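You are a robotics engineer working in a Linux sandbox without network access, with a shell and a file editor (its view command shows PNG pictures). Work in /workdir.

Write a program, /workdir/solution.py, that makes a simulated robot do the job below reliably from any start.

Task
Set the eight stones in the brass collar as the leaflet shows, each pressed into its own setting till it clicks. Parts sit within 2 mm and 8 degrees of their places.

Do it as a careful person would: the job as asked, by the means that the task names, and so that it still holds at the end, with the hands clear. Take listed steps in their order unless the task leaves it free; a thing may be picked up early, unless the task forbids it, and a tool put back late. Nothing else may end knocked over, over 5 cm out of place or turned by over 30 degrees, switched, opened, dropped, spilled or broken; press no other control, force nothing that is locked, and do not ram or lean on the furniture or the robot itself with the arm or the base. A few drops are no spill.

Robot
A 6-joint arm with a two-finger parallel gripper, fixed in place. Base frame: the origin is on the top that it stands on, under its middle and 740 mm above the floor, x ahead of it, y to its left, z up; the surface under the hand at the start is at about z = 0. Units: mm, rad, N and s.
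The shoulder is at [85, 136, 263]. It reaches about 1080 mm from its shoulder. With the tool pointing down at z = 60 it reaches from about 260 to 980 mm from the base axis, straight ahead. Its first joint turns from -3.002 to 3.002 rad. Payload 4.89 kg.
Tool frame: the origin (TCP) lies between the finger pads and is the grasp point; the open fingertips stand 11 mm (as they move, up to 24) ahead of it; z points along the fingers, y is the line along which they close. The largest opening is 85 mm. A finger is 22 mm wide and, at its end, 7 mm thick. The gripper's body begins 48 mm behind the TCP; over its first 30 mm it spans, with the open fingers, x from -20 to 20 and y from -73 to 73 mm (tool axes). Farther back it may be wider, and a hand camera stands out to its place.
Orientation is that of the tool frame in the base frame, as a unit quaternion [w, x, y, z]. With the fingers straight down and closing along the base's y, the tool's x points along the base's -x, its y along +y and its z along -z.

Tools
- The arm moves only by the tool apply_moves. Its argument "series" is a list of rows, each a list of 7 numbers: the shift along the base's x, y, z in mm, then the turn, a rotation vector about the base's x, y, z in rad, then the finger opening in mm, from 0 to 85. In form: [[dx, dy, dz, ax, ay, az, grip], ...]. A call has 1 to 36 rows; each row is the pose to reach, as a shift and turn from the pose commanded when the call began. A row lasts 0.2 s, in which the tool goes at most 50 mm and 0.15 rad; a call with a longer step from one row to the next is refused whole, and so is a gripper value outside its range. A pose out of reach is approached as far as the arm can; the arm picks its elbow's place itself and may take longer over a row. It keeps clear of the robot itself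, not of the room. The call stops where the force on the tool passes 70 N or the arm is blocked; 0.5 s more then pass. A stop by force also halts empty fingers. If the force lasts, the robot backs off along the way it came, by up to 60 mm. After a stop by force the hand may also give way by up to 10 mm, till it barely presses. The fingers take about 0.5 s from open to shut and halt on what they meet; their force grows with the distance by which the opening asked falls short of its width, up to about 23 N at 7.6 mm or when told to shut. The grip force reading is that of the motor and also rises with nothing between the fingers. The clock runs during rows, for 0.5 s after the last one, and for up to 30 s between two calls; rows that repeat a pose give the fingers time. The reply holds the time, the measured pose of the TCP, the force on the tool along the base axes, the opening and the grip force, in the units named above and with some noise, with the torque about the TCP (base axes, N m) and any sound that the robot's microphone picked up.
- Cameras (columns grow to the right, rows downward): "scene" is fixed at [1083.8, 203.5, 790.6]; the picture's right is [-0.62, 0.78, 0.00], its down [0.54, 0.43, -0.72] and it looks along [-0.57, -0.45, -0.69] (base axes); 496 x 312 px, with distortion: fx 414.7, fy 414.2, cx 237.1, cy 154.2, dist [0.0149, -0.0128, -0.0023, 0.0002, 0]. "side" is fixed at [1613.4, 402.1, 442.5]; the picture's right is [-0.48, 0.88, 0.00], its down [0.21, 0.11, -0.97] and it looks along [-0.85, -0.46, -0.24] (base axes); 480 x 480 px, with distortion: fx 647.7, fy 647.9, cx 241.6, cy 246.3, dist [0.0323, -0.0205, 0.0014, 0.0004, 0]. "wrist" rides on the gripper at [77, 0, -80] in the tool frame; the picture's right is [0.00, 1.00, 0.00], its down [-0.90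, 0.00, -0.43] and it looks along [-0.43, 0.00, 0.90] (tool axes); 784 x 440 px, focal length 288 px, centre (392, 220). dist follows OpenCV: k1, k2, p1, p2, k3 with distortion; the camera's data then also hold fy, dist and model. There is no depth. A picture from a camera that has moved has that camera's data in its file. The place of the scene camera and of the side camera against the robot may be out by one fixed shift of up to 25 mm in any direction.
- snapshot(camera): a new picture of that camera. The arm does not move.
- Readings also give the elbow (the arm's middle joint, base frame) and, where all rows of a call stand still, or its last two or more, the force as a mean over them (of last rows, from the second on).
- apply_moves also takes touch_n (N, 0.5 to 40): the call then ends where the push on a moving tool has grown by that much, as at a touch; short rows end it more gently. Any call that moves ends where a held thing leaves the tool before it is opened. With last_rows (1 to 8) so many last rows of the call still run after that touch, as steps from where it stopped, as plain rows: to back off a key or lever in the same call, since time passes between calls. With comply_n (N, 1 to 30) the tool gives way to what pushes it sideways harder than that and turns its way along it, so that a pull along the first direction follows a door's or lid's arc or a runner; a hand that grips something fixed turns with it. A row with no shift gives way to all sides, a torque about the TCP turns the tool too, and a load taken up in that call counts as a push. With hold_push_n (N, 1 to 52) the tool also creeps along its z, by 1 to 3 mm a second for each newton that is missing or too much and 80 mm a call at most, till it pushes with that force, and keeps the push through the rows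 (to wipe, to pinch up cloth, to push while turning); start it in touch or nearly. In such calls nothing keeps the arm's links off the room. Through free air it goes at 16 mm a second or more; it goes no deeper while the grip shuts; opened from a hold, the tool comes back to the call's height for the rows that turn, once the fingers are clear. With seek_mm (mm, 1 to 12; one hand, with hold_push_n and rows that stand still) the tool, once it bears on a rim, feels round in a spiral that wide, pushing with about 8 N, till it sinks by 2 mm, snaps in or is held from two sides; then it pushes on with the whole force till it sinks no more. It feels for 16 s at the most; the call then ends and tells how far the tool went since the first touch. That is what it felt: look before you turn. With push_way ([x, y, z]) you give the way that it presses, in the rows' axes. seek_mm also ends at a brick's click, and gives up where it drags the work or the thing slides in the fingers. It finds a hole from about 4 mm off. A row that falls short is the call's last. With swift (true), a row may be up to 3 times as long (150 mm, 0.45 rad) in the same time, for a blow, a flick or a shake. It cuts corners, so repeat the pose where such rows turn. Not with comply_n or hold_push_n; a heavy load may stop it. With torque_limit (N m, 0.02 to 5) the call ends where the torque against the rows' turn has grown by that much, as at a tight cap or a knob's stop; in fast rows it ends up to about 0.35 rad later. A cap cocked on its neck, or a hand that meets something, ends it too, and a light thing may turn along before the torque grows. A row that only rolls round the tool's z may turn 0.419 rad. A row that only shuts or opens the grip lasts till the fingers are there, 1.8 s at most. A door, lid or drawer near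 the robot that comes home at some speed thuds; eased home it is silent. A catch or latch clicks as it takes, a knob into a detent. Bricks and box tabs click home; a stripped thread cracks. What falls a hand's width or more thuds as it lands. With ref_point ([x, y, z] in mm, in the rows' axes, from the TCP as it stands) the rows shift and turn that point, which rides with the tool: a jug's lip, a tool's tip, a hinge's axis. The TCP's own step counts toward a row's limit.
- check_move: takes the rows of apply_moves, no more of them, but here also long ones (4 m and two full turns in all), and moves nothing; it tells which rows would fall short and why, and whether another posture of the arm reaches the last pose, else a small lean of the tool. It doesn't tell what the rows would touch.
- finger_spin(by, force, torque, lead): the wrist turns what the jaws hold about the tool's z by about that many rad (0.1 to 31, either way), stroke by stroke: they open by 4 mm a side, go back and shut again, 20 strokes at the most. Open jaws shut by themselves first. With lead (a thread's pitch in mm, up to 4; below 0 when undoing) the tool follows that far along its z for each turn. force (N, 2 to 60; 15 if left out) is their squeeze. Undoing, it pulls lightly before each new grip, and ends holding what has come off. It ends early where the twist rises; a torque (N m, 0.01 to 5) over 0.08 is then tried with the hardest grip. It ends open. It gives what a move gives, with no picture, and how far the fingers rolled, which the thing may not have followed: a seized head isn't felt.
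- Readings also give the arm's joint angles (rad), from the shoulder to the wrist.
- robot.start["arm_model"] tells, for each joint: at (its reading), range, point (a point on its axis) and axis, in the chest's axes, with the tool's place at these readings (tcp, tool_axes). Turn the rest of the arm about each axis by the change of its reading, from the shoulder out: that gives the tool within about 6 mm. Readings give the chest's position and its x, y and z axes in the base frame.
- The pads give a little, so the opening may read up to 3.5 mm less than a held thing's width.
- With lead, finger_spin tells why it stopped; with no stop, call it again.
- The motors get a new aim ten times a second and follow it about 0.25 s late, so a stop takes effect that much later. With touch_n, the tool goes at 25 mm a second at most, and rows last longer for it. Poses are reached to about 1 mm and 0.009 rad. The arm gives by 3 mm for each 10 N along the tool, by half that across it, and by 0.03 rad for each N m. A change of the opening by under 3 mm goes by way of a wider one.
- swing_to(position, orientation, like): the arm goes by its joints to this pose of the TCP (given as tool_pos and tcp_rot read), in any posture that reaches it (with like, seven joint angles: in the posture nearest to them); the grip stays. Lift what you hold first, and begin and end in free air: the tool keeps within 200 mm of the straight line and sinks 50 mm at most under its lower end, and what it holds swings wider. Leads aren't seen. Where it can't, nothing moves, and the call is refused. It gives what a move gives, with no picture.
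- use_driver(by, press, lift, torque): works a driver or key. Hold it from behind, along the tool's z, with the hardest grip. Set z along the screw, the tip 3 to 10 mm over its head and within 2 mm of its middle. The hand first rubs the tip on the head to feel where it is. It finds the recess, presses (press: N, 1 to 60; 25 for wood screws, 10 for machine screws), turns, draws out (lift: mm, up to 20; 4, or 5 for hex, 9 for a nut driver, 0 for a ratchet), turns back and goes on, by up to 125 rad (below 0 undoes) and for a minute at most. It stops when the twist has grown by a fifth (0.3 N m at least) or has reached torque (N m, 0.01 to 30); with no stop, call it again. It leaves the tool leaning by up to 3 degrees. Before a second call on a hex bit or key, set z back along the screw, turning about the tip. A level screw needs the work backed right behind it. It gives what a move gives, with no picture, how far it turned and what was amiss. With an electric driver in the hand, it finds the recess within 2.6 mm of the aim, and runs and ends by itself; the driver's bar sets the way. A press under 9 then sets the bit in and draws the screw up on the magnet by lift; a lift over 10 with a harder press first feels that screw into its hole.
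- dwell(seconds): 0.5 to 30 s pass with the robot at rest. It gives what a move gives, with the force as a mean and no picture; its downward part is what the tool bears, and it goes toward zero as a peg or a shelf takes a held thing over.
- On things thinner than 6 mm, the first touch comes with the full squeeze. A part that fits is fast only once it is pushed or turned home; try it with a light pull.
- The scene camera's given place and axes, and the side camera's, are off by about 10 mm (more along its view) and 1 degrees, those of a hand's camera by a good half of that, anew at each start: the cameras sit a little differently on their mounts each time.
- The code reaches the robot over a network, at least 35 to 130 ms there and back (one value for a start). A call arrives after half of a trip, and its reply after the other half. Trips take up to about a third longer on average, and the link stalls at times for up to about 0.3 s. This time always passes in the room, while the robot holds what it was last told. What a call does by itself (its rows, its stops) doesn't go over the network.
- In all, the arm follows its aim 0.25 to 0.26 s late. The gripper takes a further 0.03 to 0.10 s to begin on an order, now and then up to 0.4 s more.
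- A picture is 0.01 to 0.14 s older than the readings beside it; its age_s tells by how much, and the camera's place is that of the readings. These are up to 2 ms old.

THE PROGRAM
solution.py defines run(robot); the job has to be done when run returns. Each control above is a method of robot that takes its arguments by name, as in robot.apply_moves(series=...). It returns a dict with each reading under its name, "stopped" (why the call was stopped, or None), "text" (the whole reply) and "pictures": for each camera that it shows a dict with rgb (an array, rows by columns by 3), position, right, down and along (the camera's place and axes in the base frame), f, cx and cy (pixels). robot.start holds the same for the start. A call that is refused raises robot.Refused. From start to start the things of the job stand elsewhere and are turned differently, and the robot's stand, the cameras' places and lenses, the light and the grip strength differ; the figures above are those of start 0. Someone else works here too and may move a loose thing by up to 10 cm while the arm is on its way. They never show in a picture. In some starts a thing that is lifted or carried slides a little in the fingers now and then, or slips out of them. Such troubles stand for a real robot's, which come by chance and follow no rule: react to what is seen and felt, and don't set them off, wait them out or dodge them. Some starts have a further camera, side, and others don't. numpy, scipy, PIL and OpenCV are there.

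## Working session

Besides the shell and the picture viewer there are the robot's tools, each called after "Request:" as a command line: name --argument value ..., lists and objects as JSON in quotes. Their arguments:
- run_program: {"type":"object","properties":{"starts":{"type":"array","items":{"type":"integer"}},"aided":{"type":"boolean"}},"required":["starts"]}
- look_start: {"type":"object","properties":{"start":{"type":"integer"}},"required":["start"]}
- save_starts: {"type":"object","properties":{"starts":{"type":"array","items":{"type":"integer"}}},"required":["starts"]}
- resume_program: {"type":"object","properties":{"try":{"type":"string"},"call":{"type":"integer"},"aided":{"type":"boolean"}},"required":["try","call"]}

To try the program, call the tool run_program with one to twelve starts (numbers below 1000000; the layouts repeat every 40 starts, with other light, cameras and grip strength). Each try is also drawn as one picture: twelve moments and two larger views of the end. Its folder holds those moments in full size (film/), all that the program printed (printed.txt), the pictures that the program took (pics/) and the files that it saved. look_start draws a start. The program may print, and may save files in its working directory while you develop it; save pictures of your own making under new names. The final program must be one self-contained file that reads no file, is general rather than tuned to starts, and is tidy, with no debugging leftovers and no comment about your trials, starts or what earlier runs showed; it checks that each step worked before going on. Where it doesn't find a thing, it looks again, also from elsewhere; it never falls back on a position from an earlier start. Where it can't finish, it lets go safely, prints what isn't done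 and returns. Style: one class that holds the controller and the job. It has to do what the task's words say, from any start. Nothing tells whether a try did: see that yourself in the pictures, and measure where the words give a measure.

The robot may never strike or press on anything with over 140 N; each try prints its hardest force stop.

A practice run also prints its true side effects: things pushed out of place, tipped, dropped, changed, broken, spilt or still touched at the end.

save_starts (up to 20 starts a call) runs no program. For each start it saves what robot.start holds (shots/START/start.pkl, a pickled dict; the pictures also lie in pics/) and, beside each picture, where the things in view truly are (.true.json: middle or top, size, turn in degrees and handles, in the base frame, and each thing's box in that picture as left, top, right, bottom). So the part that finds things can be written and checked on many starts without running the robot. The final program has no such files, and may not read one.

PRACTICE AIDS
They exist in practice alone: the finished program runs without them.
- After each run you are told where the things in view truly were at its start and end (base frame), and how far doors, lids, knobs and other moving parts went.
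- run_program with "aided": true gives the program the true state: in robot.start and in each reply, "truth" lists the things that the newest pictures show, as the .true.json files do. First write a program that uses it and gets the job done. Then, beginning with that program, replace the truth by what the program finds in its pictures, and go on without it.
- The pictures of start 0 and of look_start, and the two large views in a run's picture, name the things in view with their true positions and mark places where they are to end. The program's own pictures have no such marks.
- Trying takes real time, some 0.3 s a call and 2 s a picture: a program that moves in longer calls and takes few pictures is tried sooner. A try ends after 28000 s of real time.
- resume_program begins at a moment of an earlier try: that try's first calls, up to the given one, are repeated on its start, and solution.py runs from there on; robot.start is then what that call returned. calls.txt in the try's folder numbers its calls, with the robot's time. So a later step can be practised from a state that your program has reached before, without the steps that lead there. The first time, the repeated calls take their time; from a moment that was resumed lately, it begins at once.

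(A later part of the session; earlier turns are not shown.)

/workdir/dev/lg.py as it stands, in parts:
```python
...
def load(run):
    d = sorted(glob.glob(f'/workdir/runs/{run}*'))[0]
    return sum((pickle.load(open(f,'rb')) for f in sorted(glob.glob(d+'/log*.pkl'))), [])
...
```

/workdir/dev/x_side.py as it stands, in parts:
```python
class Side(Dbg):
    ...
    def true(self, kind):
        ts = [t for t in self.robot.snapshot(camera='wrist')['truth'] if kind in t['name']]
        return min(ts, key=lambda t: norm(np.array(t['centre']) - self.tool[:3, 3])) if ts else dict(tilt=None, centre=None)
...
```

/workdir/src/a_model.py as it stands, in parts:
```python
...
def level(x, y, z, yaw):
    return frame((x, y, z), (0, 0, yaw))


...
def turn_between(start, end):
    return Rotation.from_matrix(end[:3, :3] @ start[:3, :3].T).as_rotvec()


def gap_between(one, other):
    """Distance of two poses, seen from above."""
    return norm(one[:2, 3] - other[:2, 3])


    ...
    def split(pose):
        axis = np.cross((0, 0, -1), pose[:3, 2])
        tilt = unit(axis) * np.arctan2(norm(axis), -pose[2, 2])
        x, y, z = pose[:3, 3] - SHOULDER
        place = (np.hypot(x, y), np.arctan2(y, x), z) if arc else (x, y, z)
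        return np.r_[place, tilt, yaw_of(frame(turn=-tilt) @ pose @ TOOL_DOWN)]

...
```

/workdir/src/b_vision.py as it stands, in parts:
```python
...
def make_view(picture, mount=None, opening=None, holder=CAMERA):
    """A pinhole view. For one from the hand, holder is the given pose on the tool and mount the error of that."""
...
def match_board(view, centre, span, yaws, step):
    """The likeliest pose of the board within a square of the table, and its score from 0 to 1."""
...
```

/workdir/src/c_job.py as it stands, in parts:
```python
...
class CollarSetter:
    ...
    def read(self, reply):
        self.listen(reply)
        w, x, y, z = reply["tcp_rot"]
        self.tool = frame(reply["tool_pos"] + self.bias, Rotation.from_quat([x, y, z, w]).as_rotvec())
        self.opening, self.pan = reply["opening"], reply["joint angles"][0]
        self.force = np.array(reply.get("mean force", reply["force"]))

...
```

View /workdir/runs/047_start717/film.png

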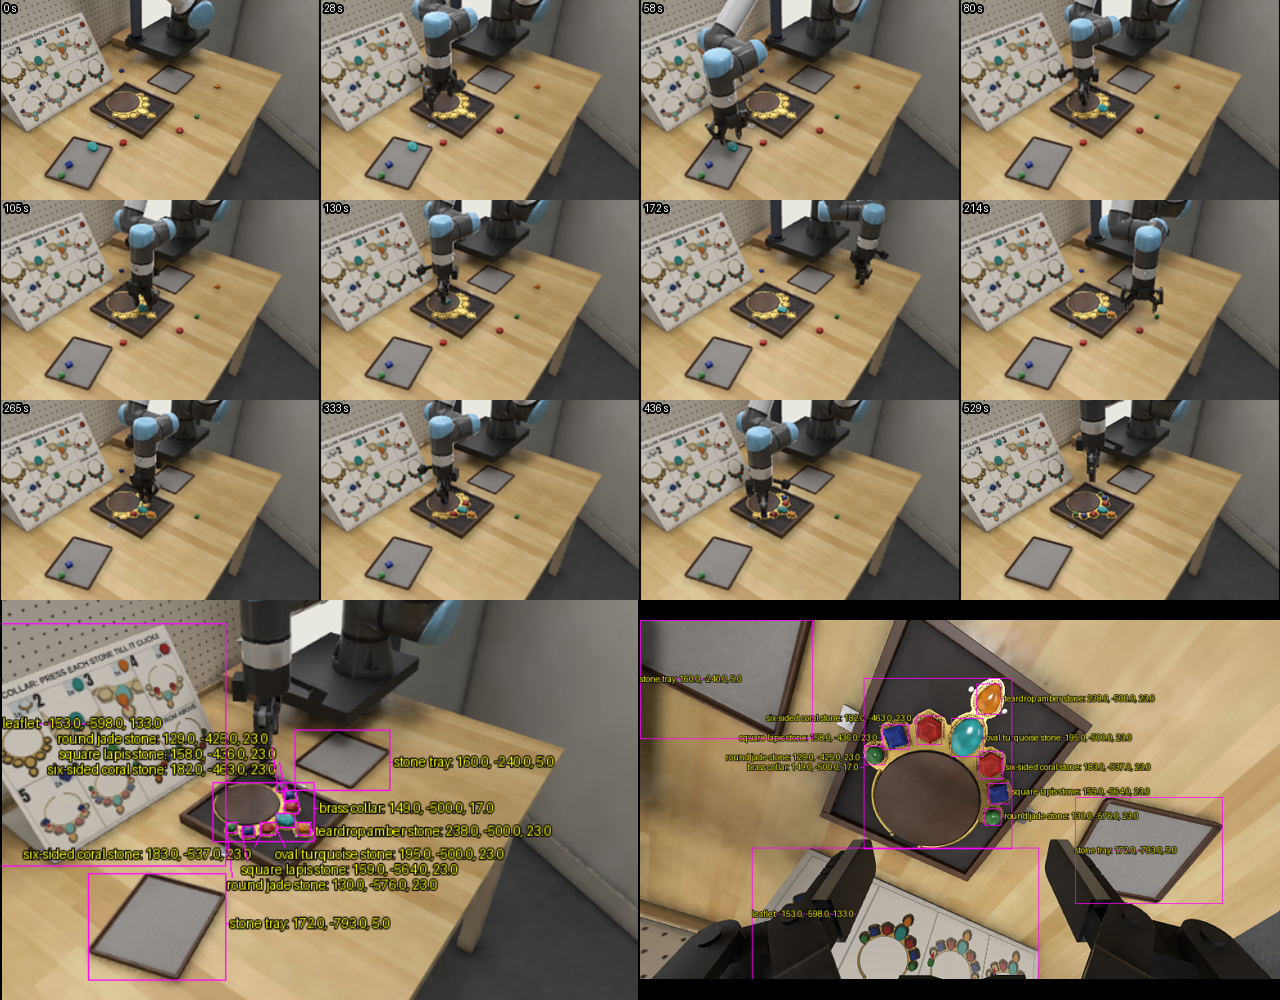

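```bash
cd /workdir; sed -n 278,548p src/c_job.py
```

```text
            views.append(view)
            found.append(collar_edges(view, seen, 2, view.hand))
            x = robust_fit(residual, x, sigma, 10)
            self.mount, self.collar = frame(x[:3], x[3:6]), collar(x)
        for view in views:
            view.camera = view.given @ self.mount
        found[:] = [collar_edges(view, self.collar, 2, view.hand) for view in views]
        if len(views) < 6:
            raise RuntimeError("the collar was seen from too few sides")
        x = robust_fit(residual, x, sigma)
        if np.median(np.abs(residual(x))) > 0.5:
            raise RuntimeError("the views of the collar disagree")
        self.mount, self.collar = frame(x[:3], x[3:6]), collar(x)
        self.assume_board(raised(self.collar, -SEAT_Z))
        return views

    def fit_holder(self, views):
        """The part of the views' bias that turns with the hand is a shift of its camera along the line of sight."""
        slopes = np.vstack([np.c_[np.eye(3), view.given[:3, 2]] for view in views])
        shift = np.linalg.lstsq(slopes, np.concatenate([view.bias for view in views]), rcond=None)[0][3]
        if abs(shift) > 0.7:
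            self.holder = self.holder @ frame((0, 0, shift))

    def seat(self, setting):
        return self.collar @ frame((*setting.place, 0))

    def set_solids(self):
        return [apply(self.seat(setting), STONES[setting.kind].solid) for setting in self.settings if setting.done]

    def fit_collar(self, view, collar, sigma, reaches, solids=()):
        hidden = view.hand | cover(view, [*self.set_solids(), *solids], 3)
        x = np.zeros(4)
        for reach in reaches:
            points, edges, normals = collar_edges(view, collar @ level(*x), reach, hidden)
            x = robust_fit(lambda x: misfit(view, apply(collar @ level(*x), points), edges, normals), x, sigma)
        return collar @ level(*x)

    def track_collar(self, view, solids=()):
        """The collar lies loose on its board and shifts a little when it is touched."""
        self.collar = self.fit_collar(view, self.collar, (1.5, 1.5, 0.01, 0.015), (5, 3, 2), solids)

    def patches(self, view, kind):
        """Loose stones of a kind that a view seems to show."""
        hidden = view.hand | cover(view, [apply(self.leaflet, leaflet_card(self.leaflet_half)), *self.set_solids()], 3)
        found = []
        for place, trust in colour_patches(view, kind, hidden):
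            x, y, _ = apply(inv(self.board), place)
            near = view.tool is None or norm(place - view.camera[:3, 3]) < 700
            if abs(x) < 650 and PACKS_Y < y < 450 and near:
                found.append(SimpleNamespace(kind=kind, place=place, trust=trust))
        return found

    def note(self, kind, place, trust=1.0):
        self.forget(kind, place, 25)
        self.spots.append(SimpleNamespace(kind=kind, place=place, trust=trust))

    def note_stones(self, view, kinds=STONES):
        for kind in kinds:
            for patch in sorted(self.patches(view, kind), key=lambda patch: patch.trust):
                self.note(kind, patch.place, patch.trust)

    def forget(self, kind, place, radius):
        self.spots = [spot for spot in self.spots if spot.kind != kind or norm((spot.place - place)[:2]) > radius]

    def survey(self, places, distance):
        """Looks down on these places of the board's frame and returns the views."""
        yaw = yaw_of(self.board) - np.pi / 2
        places = sorted((apply(self.board, (x, y, 0)) for x, y in places), key=lambda p: norm(p - self.aim[:3, 3]))
        views = (self.look_at(place, distance, yaw, 0.3, 0.1) for place in places)
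        return [view for view in views if view]

    def find_leaflet_and_stones(self, views):
        for places in ([], [(0, -40)], [(-120, -60), (120, -60)]):
            views += self.survey(places, 400)
            contrast, leaflet = match_leaflet(views, self.board)
            if contrast > 0.25:
                self.leaflet, self.leaflet_half = leaflet, LEAFLET_HALF + 5
                break
        for view in views:
            self.note_stones(view)

    def look_aslant(self, place, top_view, lean=0.0):
        """A further view of a stone, from a side on which nothing stands before it."""
        floor = self.heights(place[None, :2])[0]
        wedge = np.vstack([ellipse(r, r)[18:31] for r in (11, 14, 17, 21, 25)])
        now, rims = yaw_of(self.aim @ TOOL_DOWN), rim_mask(top_view) & ~stone_mask(top_view)

        def hindrance(turn):
            points = apply(level(*place[:2], TRAY_RIM_Z, now + turn), wedge)
            height = np.maximum(self.heights(points), TRAY_RIM_Z * carve([top_view], [rims], [top_view.hand], points))
            return np.maximum(height - floor, 0).mean() + 0.2 * abs(turn)

        turn = min(np.arange(-5, 7) * np.pi / 6, key=hindrance)
        return self.look_at(place + (0, 0, floor), 185, now + turn, lean, -0.3)

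    def measure(self, kind, place, top_view):
        """Measures a stone that a view from above shows at this place. None if it cannot be seen from the side."""
        views = [top_view, self.look_aslant(place, top_view)]
        if views[1] is None:
            return None
        poses = stone_poses(kind, views, place)
        floors = self.floors(top_view, apply(poses[-1], STONES[kind].solid))
        pose = likeliest_pose(kind, views, poses, floors)
        if len(poses) > 1 or tilt_of(pose) > 0.2:
            low = self.look_aslant(np.r_[apply(pose, (0, 0, GIRDLE_Z))[:2], STONE_HEIGHT / 2], top_view, -0.35)
            pose = likeliest_pose(kind, views + [low] * bool(low), poses, floors)
        pose, quality = refit_stone(kind, views, pose, floors)
        return SimpleNamespace(kind=kind, pose=pose, quality=quality, views=views, floors=floors)

    def inspect(self, kind, place):
        """Looks closely where a stone was seen, and follows it if it has been moved. None if there is none."""
        yaw = None
        for _ in range(4):
            view = self.look_at(place, 165, yaw)
            self.forget(kind, place, 30)
            patches = [patch for patch in self.patches(view, kind) if norm(patch.place - place) < 170] if view else []
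            if not patches:
                break
            patch = max(patches, key=lambda patch: min(patch.trust, 0.4) - 1e-3 * norm(patch.place - place))
            centred, place = norm(patch.place - place) < 25, patch.place
            if centred and (stone := self.measure(kind, place, view)):
                if stone.quality > (0.4 if patch.trust > 0.55 else 0.55) - 0.15 * (yaw is not None):
                    self.note(kind, place)
                    return stone
                if patch.trust < 0.4:
                    break
                yaw = yaw_of(self.aim @ TOOL_DOWN) + 1
        return None

    def locate(self, kind):
        """Finds a loose stone of this kind: where one was seen, else by looking over the whole table."""
        rough = [(-170, 20), (200, 20)]
        close = list(product((-330, -110, 110, 330), (-110, 150)))
        for search in (list, lambda: self.survey(rough, 400), self.fixed_views, lambda: self.survey(close, 260)):
            for view in search():
                self.note_stones(view, [kind])
            for _ in range(6):
                spots = [spot for spot in self.spots if spot.kind == kind]
                if not spots:
                    break
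                best = max(spots, key=lambda spot: min(spot.trust, 0.4) - 1e-4 * norm(spot.place - self.aim[:3, 3]))
                if stone := self.inspect(kind, best.place):
                    return stone
        self.tries[kind] -= TRIES // 2
        raise RuntimeError(f"no loose {kind} stone is in sight")

    # ------------------------------------------------------------------------------ planning

    def heights(self, places):
        """Height of the board, the collar and the stones in it at these places."""
        points = apply(inv(self.collar), places[..., :2])
        height = look_up(BOARD, BOARD_STEP, points)[..., 0]
        for setting in self.settings:
            if setting.done:
                outline = STONES[setting.kind].outline
                sides = unit(np.roll(outline, -1, 0) - outline)[:, ::-1] * (1, -1)
                inside = ((points[..., :2] - setting.place) @ sides.T <= (outline * sides).sum(1) + 0.5).all(-1)
                height = np.where(inside, SEAT_Z + STONE_HEIGHT, height)
        return height

    def floors(self, view, solid):
        """The heights on which a stone that is seen from above could lie."""
        heights = np.unique(self.heights(grid(6, 2) + solid[:, :2].mean(0)))
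        heights[heights == 0] = TRAY_Z * on_tray(view, solid)
        return np.r_[heights, [SEAT_Z] * np.isclose(heights, BEZEL_Z).any().item()]

    def clutter(self, places, stone):
        """Height of what stands round a loose stone: the leaflet, and the rims and stones that its views show."""
        solid = apply(stone.pose, STONES[stone.kind].solid)
        floor = solid[:, 2].min()
        board = apply(self.board, list(product(*[(-half, half) for half in BOARD_HALF], (0, WALL_Z))))
        own = [view.hand | cover(view, [solid], 3) for view in stone.views]
        rims = carve(stone.views, map(rim_mask, stone.views),
                     [hidden | cover(view, [board], 2) for view, hidden in zip(stone.views, own)],
                     apply(frame((0, 0, TRAY_RIM_Z - 1)), places))
        others = carve(stone.views, map(stone_mask, stone.views), own, apply(frame((0, 0, floor + 6)), places))
        x, y, _ = np.moveaxis(apply(inv(self.leaflet), places), 2, 0)
        card = (np.abs(x) < self.leaflet_half) * (4 - y) / np.tan(LEAFLET_LEAN)
        return np.max([card, tidy_mask(rims, 0, 2) * TRAY_RIM_Z, floor + tidy_mask(others, 0, 4) * STONE_HEIGHT], 0)

    def ground(self, centre, stone=None):
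        """Height maps round a place, each grown sideways by a margin."""
        places = grid(MAP_SPAN, MAP_STEP) + centre[:2]
        height = np.maximum(self.heights(places), self.clutter(places, stone) if stone else 0).astype(np.float32)
        maps = {margin: cv2.dilate(height, disc(margin / MAP_STEP)) for margin in (0.5, 1.5, 3.0)}
        return SimpleNamespace(centre=centre[:2], maps=maps)

    @staticmethod
    def room(ground, points, dip=0.0):
        """The widest margin by which these points of the fingers clear the ground; 0 if they do not."""
        places = points[:, :2] - ground.centre
        return max([margin for margin, heights in ground.maps.items()
                    if (points[:, 2] + dip > look_up(heights, MAP_STEP, places)).all()], default=0)

    def free_settings(self, kind):
        return [(setting, self.ground(self.seat(setting)[:3, 3])) for setting in self.settings
                if setting.kind == kind and not setting.done]

    def placings(self, kind, held, width, settings):
        """Ways to bring a stone so held into a free setting, as (cost, setting, turn, opening), best first."""
        stone, ways = STONES[kind], []
        for (setting, ground), k in product(settings, range(stone.symmetry)):
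            turn = spun(2 * np.pi * k / stone.symmetry)
            tool = self.seat(setting) @ turn @ inv(held)
            if self.clearance(tool) < self.margin or abs(posture(tool)[0][5]) > 2.9:
                continue
            for gap in (5.0, 3.0, 1.8):
                margin = self.room(ground, apply(tool, finger_points(width, width + 2 * gap)), 1.5)
                if margin:
                    inward = unit(apply(self.collar, (0, 20, 0)) - self.seat(setting)[:3, 3]) @ tool[:3, 0]
                    ways.append((1 - inward + (5 - gap) + (3 - margin), setting, turn, width + 2 * gap))
                    break
        return sorted(ways, key=lambda way: way[0])

    def fit_fingers(self, ground, tool, width, shift):
        """The best of the small changes to a grasp that make room for the fingers."""
        options = []
        for along, higher in product((0, 3.5, -3.5, 7, -7), (0, 1.7, 2.5)):
            if abs(shift + along) > 9:
                continue
            moved = tool @ frame((shift + along, 0, -higher))
            failed = sum(gap_between(moved, bad) < 12 and norm(turn_between(moved, bad)) < 0.35
                         for bad in self.bad_grasps)
            for gap in (4, 2.5, 1.5):
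                margin = self.room(ground, apply(moved, finger_points(width, width + 2 * gap)))
                cost = (0.5 * abs(along) + 4 * higher + 1.2 * (4 - gap) + 1.5 * (3 - margin)
                        + 6 * (margin < 1) + 30 * (margin == 0) + 10 * failed)
                options.append(SimpleNamespace(tool=moved, opening=width + 2 * gap, cost=cost, cramped=margin == 0))
                if cost == 0:
                    return options[-1]
        return min(options, key=lambda option: option.cost)

    def grasps(self, stone):
        """Ways to grip a stone. With one that is ready it can go straight into a setting."""
        model, options = STONES[stone.kind], []
        ground, settings = self.ground(stone.pose[:3, 3], stone), self.free_settings(stone.kind)
        bottom = underside(stone.kind, stone.pose)
        for grip in model.grips:
            girdle = stone.pose @ grip.pose
            if abs(girdle[2, 1]) > 0.25:
                continue
            plumb = np.arctan2(-girdle[2, 0], -girdle[2, 2])
            height = girdle[2, 3] - bottom
            depth = np.clip(height - GRIP_HEIGHT, 0.5, 2.8)
            back = frame((0, 0, depth - tip_ahead(grip.width)))
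            ready = grip.square and tilt_of(stone.pose) < 0.02
            ways = self.placings(stone.kind, inv(grip.pose @ back), grip.width, settings) if ready else []
            for lean in LEANS:
                tool = girdle @ frame(turn=(0, plumb + lean, 0)) @ back
                if self.clearance(tool) < self.margin - 8:
                    continue
                # Leaning fingers take the stone near their lower corner, so that this stays off the floor.
                corner = (height - 1.6 - depth * np.cos(lean)) / max(abs(np.sin(lean)), 0.01)
                grasp = self.fit_fingers(ground, tool, grip.width, np.sign(lean) * np.clip(11 - corner, 0, 8.5))
                grasp.grip, grasp.ready = grip, bool(ways) and lean == 0
                askew = (plumb + lean + np.pi) % (2 * np.pi) - np.pi
                grasp.cost += ((ways[0][0] if grasp.ready else 12) + 2 * (not grip.square) + 10 * grip.skew
                               + 6 * abs(lean) + 15 * max(askew - 0.85, -0.6 - askew, 0) + 20 * abs(girdle[2, 1])
                               + 0.8 * grip.depth * (abs(plumb) > 2.5) + 0.5 * norm(turn_between(self.aim, tool)))
                if self.clearance(grasp.tool) >= self.margin:
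                    options.append(grasp)
        return options

    def pushes(self, stone):
        """Ways to push a stone toward free floor, as (cost, the tool's pose behind it, direction)."""
        solid, floor = apply(stone.pose, STONES[stone.kind].solid), underside(stone.kind, stone.pose)
        middle, options = np.r_[solid[:, :2].mean(0), floor], []
        ground = self.ground(middle, stone)
        free = cv2.distanceTransform((ground.maps[0.5] < floor + 1.5).astype(np.uint8), cv2.DIST_L2, 5) * MAP_STEP
        heights = (7.5,) if abs(floor - TRAY_Z) < 2 else (3.5, 7.5)     # on a tray, the stone may hide the rim
        for bearing, quarters, lean, height in product(np.arange(24) * np.pi / 12, range(4), LEANS, heights):
```

```bash
cd /workdir; cat dev/z3.py; ls shots | wc -l; nproc; ls runs/047_start717 runs/047_start717/pics | head -30
```

```text
"""screen saved starts for extremes"""
exec(open('/workdir/dev/lg.py').read())
import os
np.set_printoptions(suppress=True, precision=2, linewidth=200)
lay=pickle.load(open('dev/lay.pkl','rb')); lay[0]=(level(450,-302,0,0),None,None)
db=pickle.load(open('dev/screen.pkl','rb')) if os.path.exists('dev/screen.pkl') else {}
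class Fake:
    def __init__(s,start): s.start=start
    def check_move(s,series): return dict(text='ok')
for f in glob.glob('shots/*/start.pkl'):
    n=int(f.split('/')[1])
    if n in db: continue
    s=pickle.load(open(f,'rb')); p=s['pictures']['wrist']; r={}
    w,x,y,z=s['tcp_rot']; tool=frame(s['tool_pos'],Rotation.from_quat([x,y,z,w]).as_rotvec())
    r['holder']=norm(apply(inv(tool),p['position'])-CAMERA[:3,3]); r['f']=p['f']; r['dist']=float(np.any(p.get('dist',0))); r['cams']=len(s['pictures'])
    rgb=p['rgb'].astype(np.float32); logs=np.log(cv2.GaussianBlur(rgb,(0,0),0.7)+8); tint=logs[...,::2]-logs[...,1:2]; light=np.log(rgb[...,0]+rgb[...,1]+30)
    wood=(np.abs(tint-WOOD)<(0.25,0.2)).all(2)&(light>np.median(light))
    r['woodshare']=wood.mean()
    if wood.mean()>0.03:
        r['red'],r['blue']=np.median(tint[wood],0); r['bright']=np.median(rgb[wood][:,1]); r['clip']=(rgb[wood].max(1)>=254).mean()
        hp=rgb[...,1]-cv2.GaussianBlur(rgb[...,1],(0,0),1.2); r['grain']=np.median(np.abs(hp[wood]))
    g=cv2.GaussianBlur(rgb[...,1],(0,0),0.5); gm=np.hypot(*np.gradient(g)); g2=np.hypot(*np.gradient(cv2.GaussianBlur(rgb[...,1],(0,0),2.5)))
    top=g2>np.percentile(g2,99); r['sharp']=np.percentile(gm[top],90)/np.percentile(g2[top],90)
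    gs=sorted((match_board(make_view(p),(0,0),800,np.radians(np.arange(0,360,6)),5) for p in s['pictures'].values()),key=lambda g:-g[0])
    score,g=gs[0]; b=lay[n%40][0]
    r['score']=score; r['err']=gap_between(g,b); r['yawerr']=np.degrees(norm(turn_between(g,b))); r['pan']=s['joint angles'][0]; r['z']=s['tool_pos'][2]
    c=CollarSetter(Fake(s)); c.assume_board(g); path=[]
    def follow(poses,**k): path.extend(poses); c.aim=c.tool=poses[-1]; return False
    c.follow=follow; c.look=lambda: True; c.set_grip=lambda o: None
    r['clear']=c.clearance(c.aim); c.come_round()
    r['route']=float(bool(c.look_at(apply(g,(0,40,SEAT_Z)),330,yaw_of(g)-np.pi/2,0.2,0.25)))
    db[n]=r
pickle.dump(db,open('dev/screen.pkl','wb'))
print(len(db))
for k in next(r for r in db.values() if 'red' in r):
    v=sorted((round(float(r[k]),2),n) for n,r in db.items() if k in r)
    print(k,'low',v[:4],'mid',v[len(v)//2][0],'high',v[-4:])
178
2
runs/047_start717:
calls.txt
film
film.png
pics
printed.txt
solution.py

runs/047_start717/pics:
000_scene.json
000_scene.png
000_side.json
000_side.png
000_wrist.json
000_wrist.png
009_wrist.json
009_wrist.png
013_wrist.json
013_wrist.png
018_wrist.json
018_wrist.png
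022_wrist.json
022_wrist.png
027_wrist.json
027_wrist.png
031_wrist.json
031_wrist.png
036_wrist.json
036_wrist.png
040_wrist.json
```

```bash
cd /workdir; cat dev/lg.py; cat > dev/z4.py <<'EOF'
"""board found without the side camera?"""
exec(open('/workdir/dev/lg.py').read())
import os, sys
lay=pickle.load(open('dev/lay.pkl','rb')); lay[0]=(level(450,-302,0,0),None,None)
part=int(sys.argv[1]); out=[]
for f in sorted(glob.glob('shots/*/start.pkl'))[part::2]:
    n=int(f.split('/')[1]); s=pickle.load(open(f,'rb')); b=lay[n%40][0]; row=[n]
    for name in ('scene','wrist'):
        score,g=match_board(make_view(s['pictures'][name]),(0,0),800,np.radians(np.arange(0,360,6)),5)
        row+=[round(float(score),2),round(float(gap_between(g,b))),round(float(np.degrees(norm(turn_between(g,b)))))]
    out.append(row); print(row,flush=True)
EOF
(timeout 550 python3 dev/z4.py 0 > /tmp/z4a.txt 2>&1 &) ; timeout 550 python3 dev/z4.py 1 > /tmp/z4b.txt 2>&1; sleep 5; cat /tmp/z4a.txt /tmp/z4b.txt | python3 -c "
import sys,ast
rows=[ast.literal_eval(l) for l in sys.stdin if l.startswith('[')]
print(len(rows))
print('lowest scene', sorted(rows,key=lambda r:r[1])[:10])
print('worst err', sorted(rows,key=lambda r:-r[2])[:10])
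print('worst yaw', sorted(rows,key=lambda r:-r[3])[:10])
print('wrist wins wrongly', [r for r in rows if r[4]>r[1] and r[5]>80])
"
```

```text
"""helpers to view logged looks"""
import pickle, sys, glob, numpy as np, cv2
exec(open('/workdir/src/a_model.py').read()+open('/workdir/src/b_vision.py').read()+open('/workdir/src/c_job.py').read())
def load(run):
    d = sorted(glob.glob(f'/workdir/runs/{run}*'))[0]
    return sum((pickle.load(open(f,'rb')) for f in sorted(glob.glob(d+'/log*.pkl'))), [])
def view_of(e):
    g = e['given']
    pic = dict(rgb=e['rgb'] if e['rgb'].ndim==3 else cv2.imdecode(e['rgb'],1), f=e['lens'][0,0], cx=e['lens'][0,2], cy=e['lens'][1,2], position=g[:3,3], right=g[:3,0], down=g[:3,1], along=g[:3,2])
    return make_view(pic, e['mount'], e['opening'], e.get('holder', CAMERA))
def crop(v, point, half=60, z=4, marks=()):
    c = project(v, np.array(point,float)[None])[0]
    M = np.array([[z,0,half*z-z*c[0]],[0,z,half*z-z*c[1]]])
    im = cv2.warpAffine(v.rgb.astype(np.uint8), M, (2*half*z,2*half*z), flags=cv2.INTER_CUBIC)
    for pts,col in marks:
        for p in pts:
            q = (p-c)*z+half*z
            cv2.circle(im,(int(round(q[0])),int(round(q[1]))),1,col,-1)
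    return im
def outline_px(v, kind, pose):
    w,_ = silhouette(v, apply(pose, STONES[kind].solid))
    return project(v, apply(pose, w@STONES[kind].solid))
def sheet(ims, cols, path, labels=None):
    ims=[i.copy() for i in ims]
    if labels:
        for i,l in zip(ims,labels): cv2.putText(i,str(l),(4,16),0,0.55,(255,255,255),2); cv2.putText(i,str(l),(4,16),0,0.55,(0,0,0),1)
    while len(ims)%cols: ims.append(np.zeros_like(ims[0]))
    cv2.imwrite(path, np.vstack([np.hstack(ims[i:i+cols]) for i in range(0,len(ims),cols)])[...,::-1])
178
lowest scene [[624, 0.44, 63, 3, 0.84, 5, 3], [625, 0.45, 69, 0, 0.9, 13, 0], [34, 0.49, 27, 0, 0.55, 6, 0], [30, 0.5, 41, 3, 0.79, 3, 3], [12, 0.52, 5, 0, 0.55, 16, 0], [664, 0.52, 23, 3, 0.76, 5, 3], [603, 0.53, 48, 6, 0.3, 349, 48], [605, 0.53, 29, 3, 0.38, 524, 129], [657, 0.54, 43, 0, 0.38, 20, 6], [631, 0.55, 29, 0, 0.73, 15, 0]]
worst err [[625, 0.45, 69, 0, 0.9, 13, 0], [694, 0.68, 64, 0, 0.84, 3, 0], [624, 0.44, 63, 3, 0.84, 5, 3], [697, 0.76, 58, 0, 0.74, 6, 0], [667, 0.76, 54, 3, 0.71, 13, 3], [647, 0.66, 53, 3, 0.79, 6, 3], [639, 0.57, 51, 0, 0.79, 6, 0], [628, 0.81, 49, 0, 0.35, 611, 42], [603, 0.53, 48, 6, 0.3, 349, 48], [690, 0.71, 47, 3, 0.64, 24, 3]]
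worst yaw [[603, 0.53, 48, 6, 0.3, 349, 48], [10, 0.7, 14, 3, 0.72, 16, 3], [15, 0.79, 11, 3, 0.82, 7, 3], [2, 0.77, 20, 3, 0.67, 7, 3], [24, 0.87, 12, 3, 0.71, 13, 3], [27, 0.78, 14, 3, 0.76, 5, 3], [35, 0.64, 26, 3, 0.8, 9, 3], [445, 0.6, 35, 3, 0.31, 595, 129], [490, 0.81, 31, 3, 0.67, 7, 3], [496, 0.87, 25, 3, 0.82, 3, 3]]
wrist wins wrongly []
```

```bash
cd /workdir; python3 - <<'EOF'
import glob, cv2, numpy as np
ims=[]
for d in sorted(glob.glob('runs/04[17]_start*'))[:24]:
    f=sorted(glob.glob(d+'/pics/*_wrist.png'))
    im=cv2.imread(f[2]); im=cv2.resize(im,None,fx=0.5,fy=0.5,interpolation=cv2.INTER_AREA)
    cv2.putText(im,d.split('start')[1],(4,16),0,0.6,(0,255,255),2); ims.append(im)
print(len(ims))
while len(ims)%4: ims.append(np.zeros_like(ims[0]))
cv2.imwrite('dev/leaf24.png',np.vstack([np.hstack(ims[i:i+4]) for i in range(0,len(ims),4)]))
EOF
ls runs | tail -30 | tr '\n' ' '
```

```text
24
038_start18 038_start46 038_start517 040_start164 040_start252 040_start517 041_start1000 041_start1001 041_start1002 041_start1003 041_start1004 041_start1005 041_start1006 041_start1007 041_start1008 041_start1009 041_start1010 041_start1011 047_start34 047_start603 047_start605 047_start619 047_start654 047_start662 047_start673 047_start693 047_start697 047_start702 047_start708 047_start717 
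```

View /workdir/dev/leaf24.png

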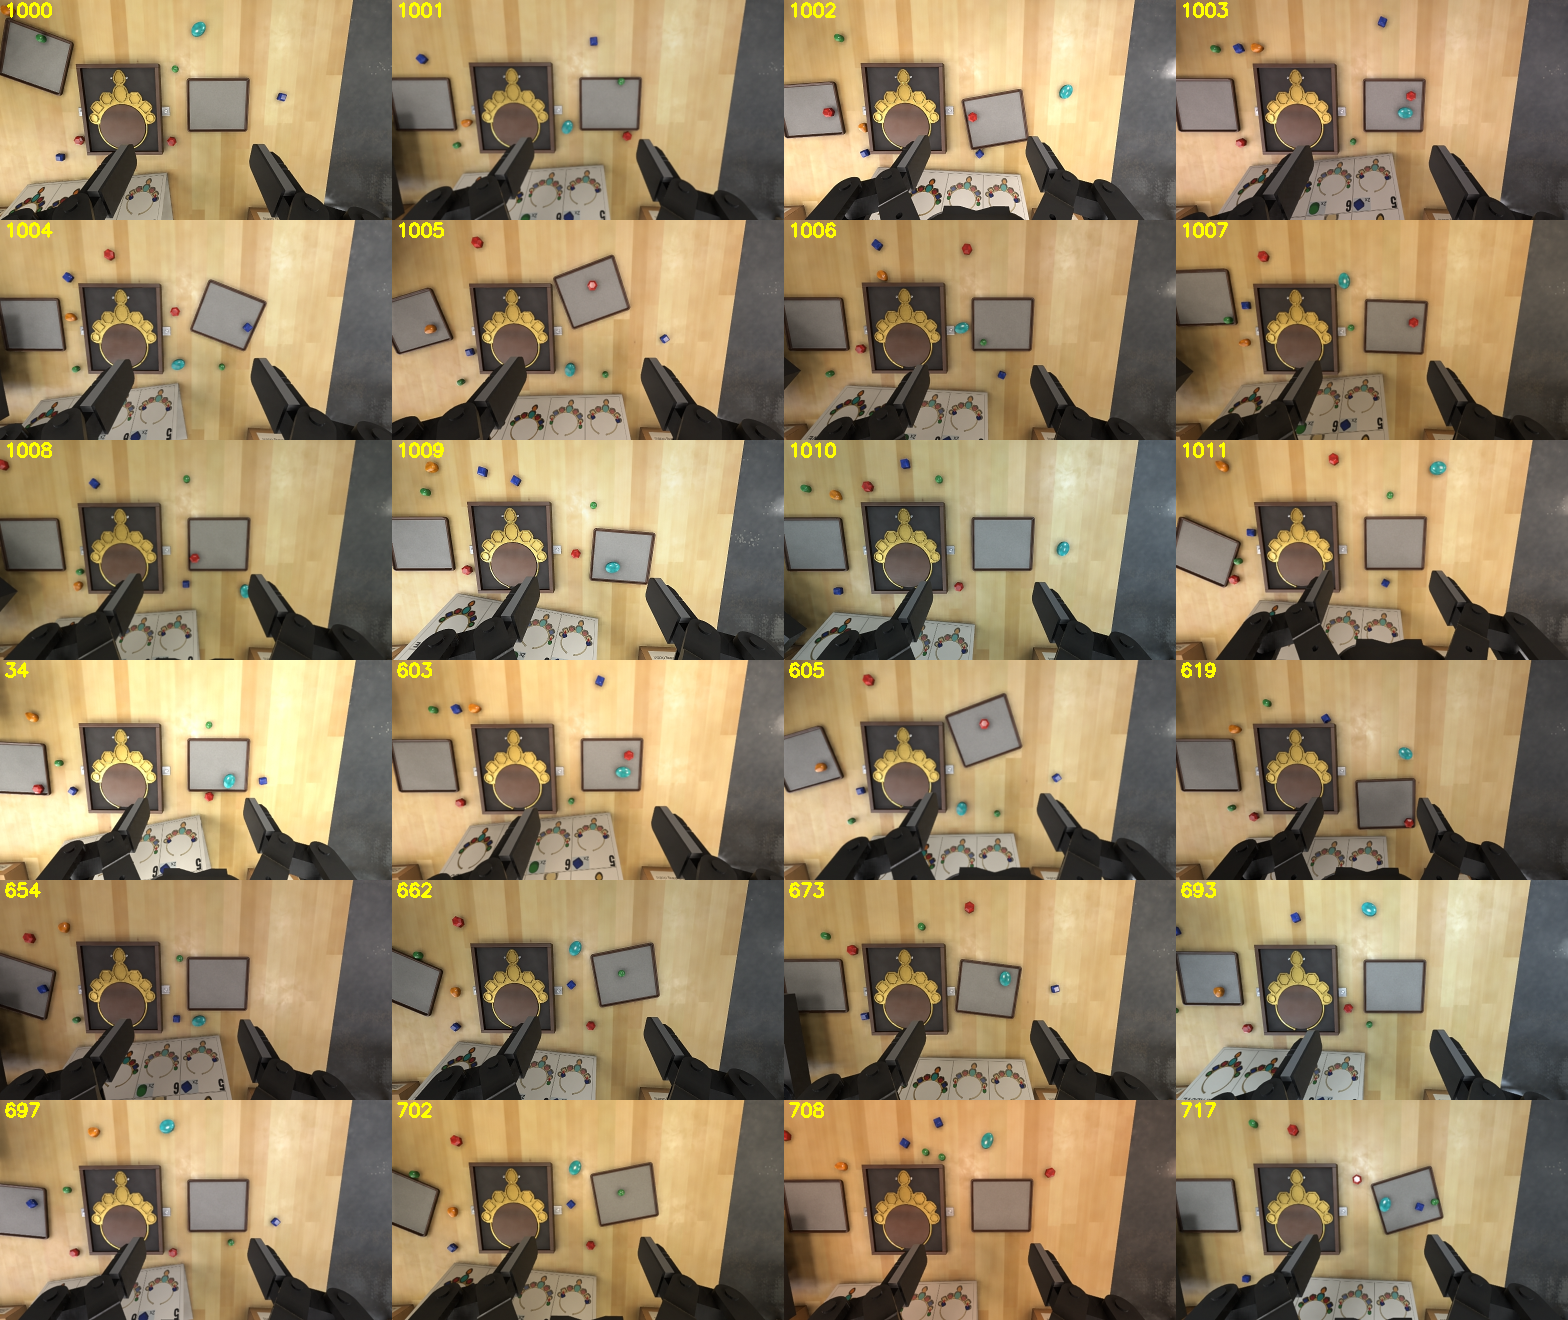

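```bash
cd /workdir; ls shots/624 shots/624/pics; python3 - <<'EOF'
import glob, cv2, json, numpy as np
best={}
for f in glob.glob('shots/*/pics/*.true.json'):
    if 'wrist' in f: continue
    n=int(f.split('/')[1]); t=json.load(open(f))
    things=t if isinstance(t,list) else t.get('things',t)
    for th in things:
        if 'leaflet' in str(th.get('name','')):
            box=[v for k,v in th.items() if 'box' in k][0]
            a=(box[2]-box[0])*(box[3]-box[1])
            if a>best.get(n%40,(0,))[0]: best[n%40]=(a,f,box)
print(len(best))
ims=[]
for k in sorted(best):
    a,f,b=best[k]; im=cv2.imread(f.replace('.true.json','.png')); l,t,r,bt=[max(0,int(v)) for v in b]
    im=cv2.resize(im[t:bt,l:r],(260,220),interpolation=cv2.INTER_CUBIC); cv2.putText(im,str(k),(4,16),0,0.6,(0,255,255),2); ims.append(im)
while len(ims)%7: ims.append(np.zeros_like(ims[0]))
cv2.imwrite('dev/leaf40.png',np.vstack([np.hstack(ims[i:i+7]) for i in range(0,len(ims),7)]))
EOF
```

```text
shots/624:
pics
start.pkl

shots/624/pics:
000_scene.json
000_scene.png
000_scene.true.json
000_side.json
000_side.png
000_side.true.json
000_wrist.json
000_wrist.png
000_wrist.true.json
37
```

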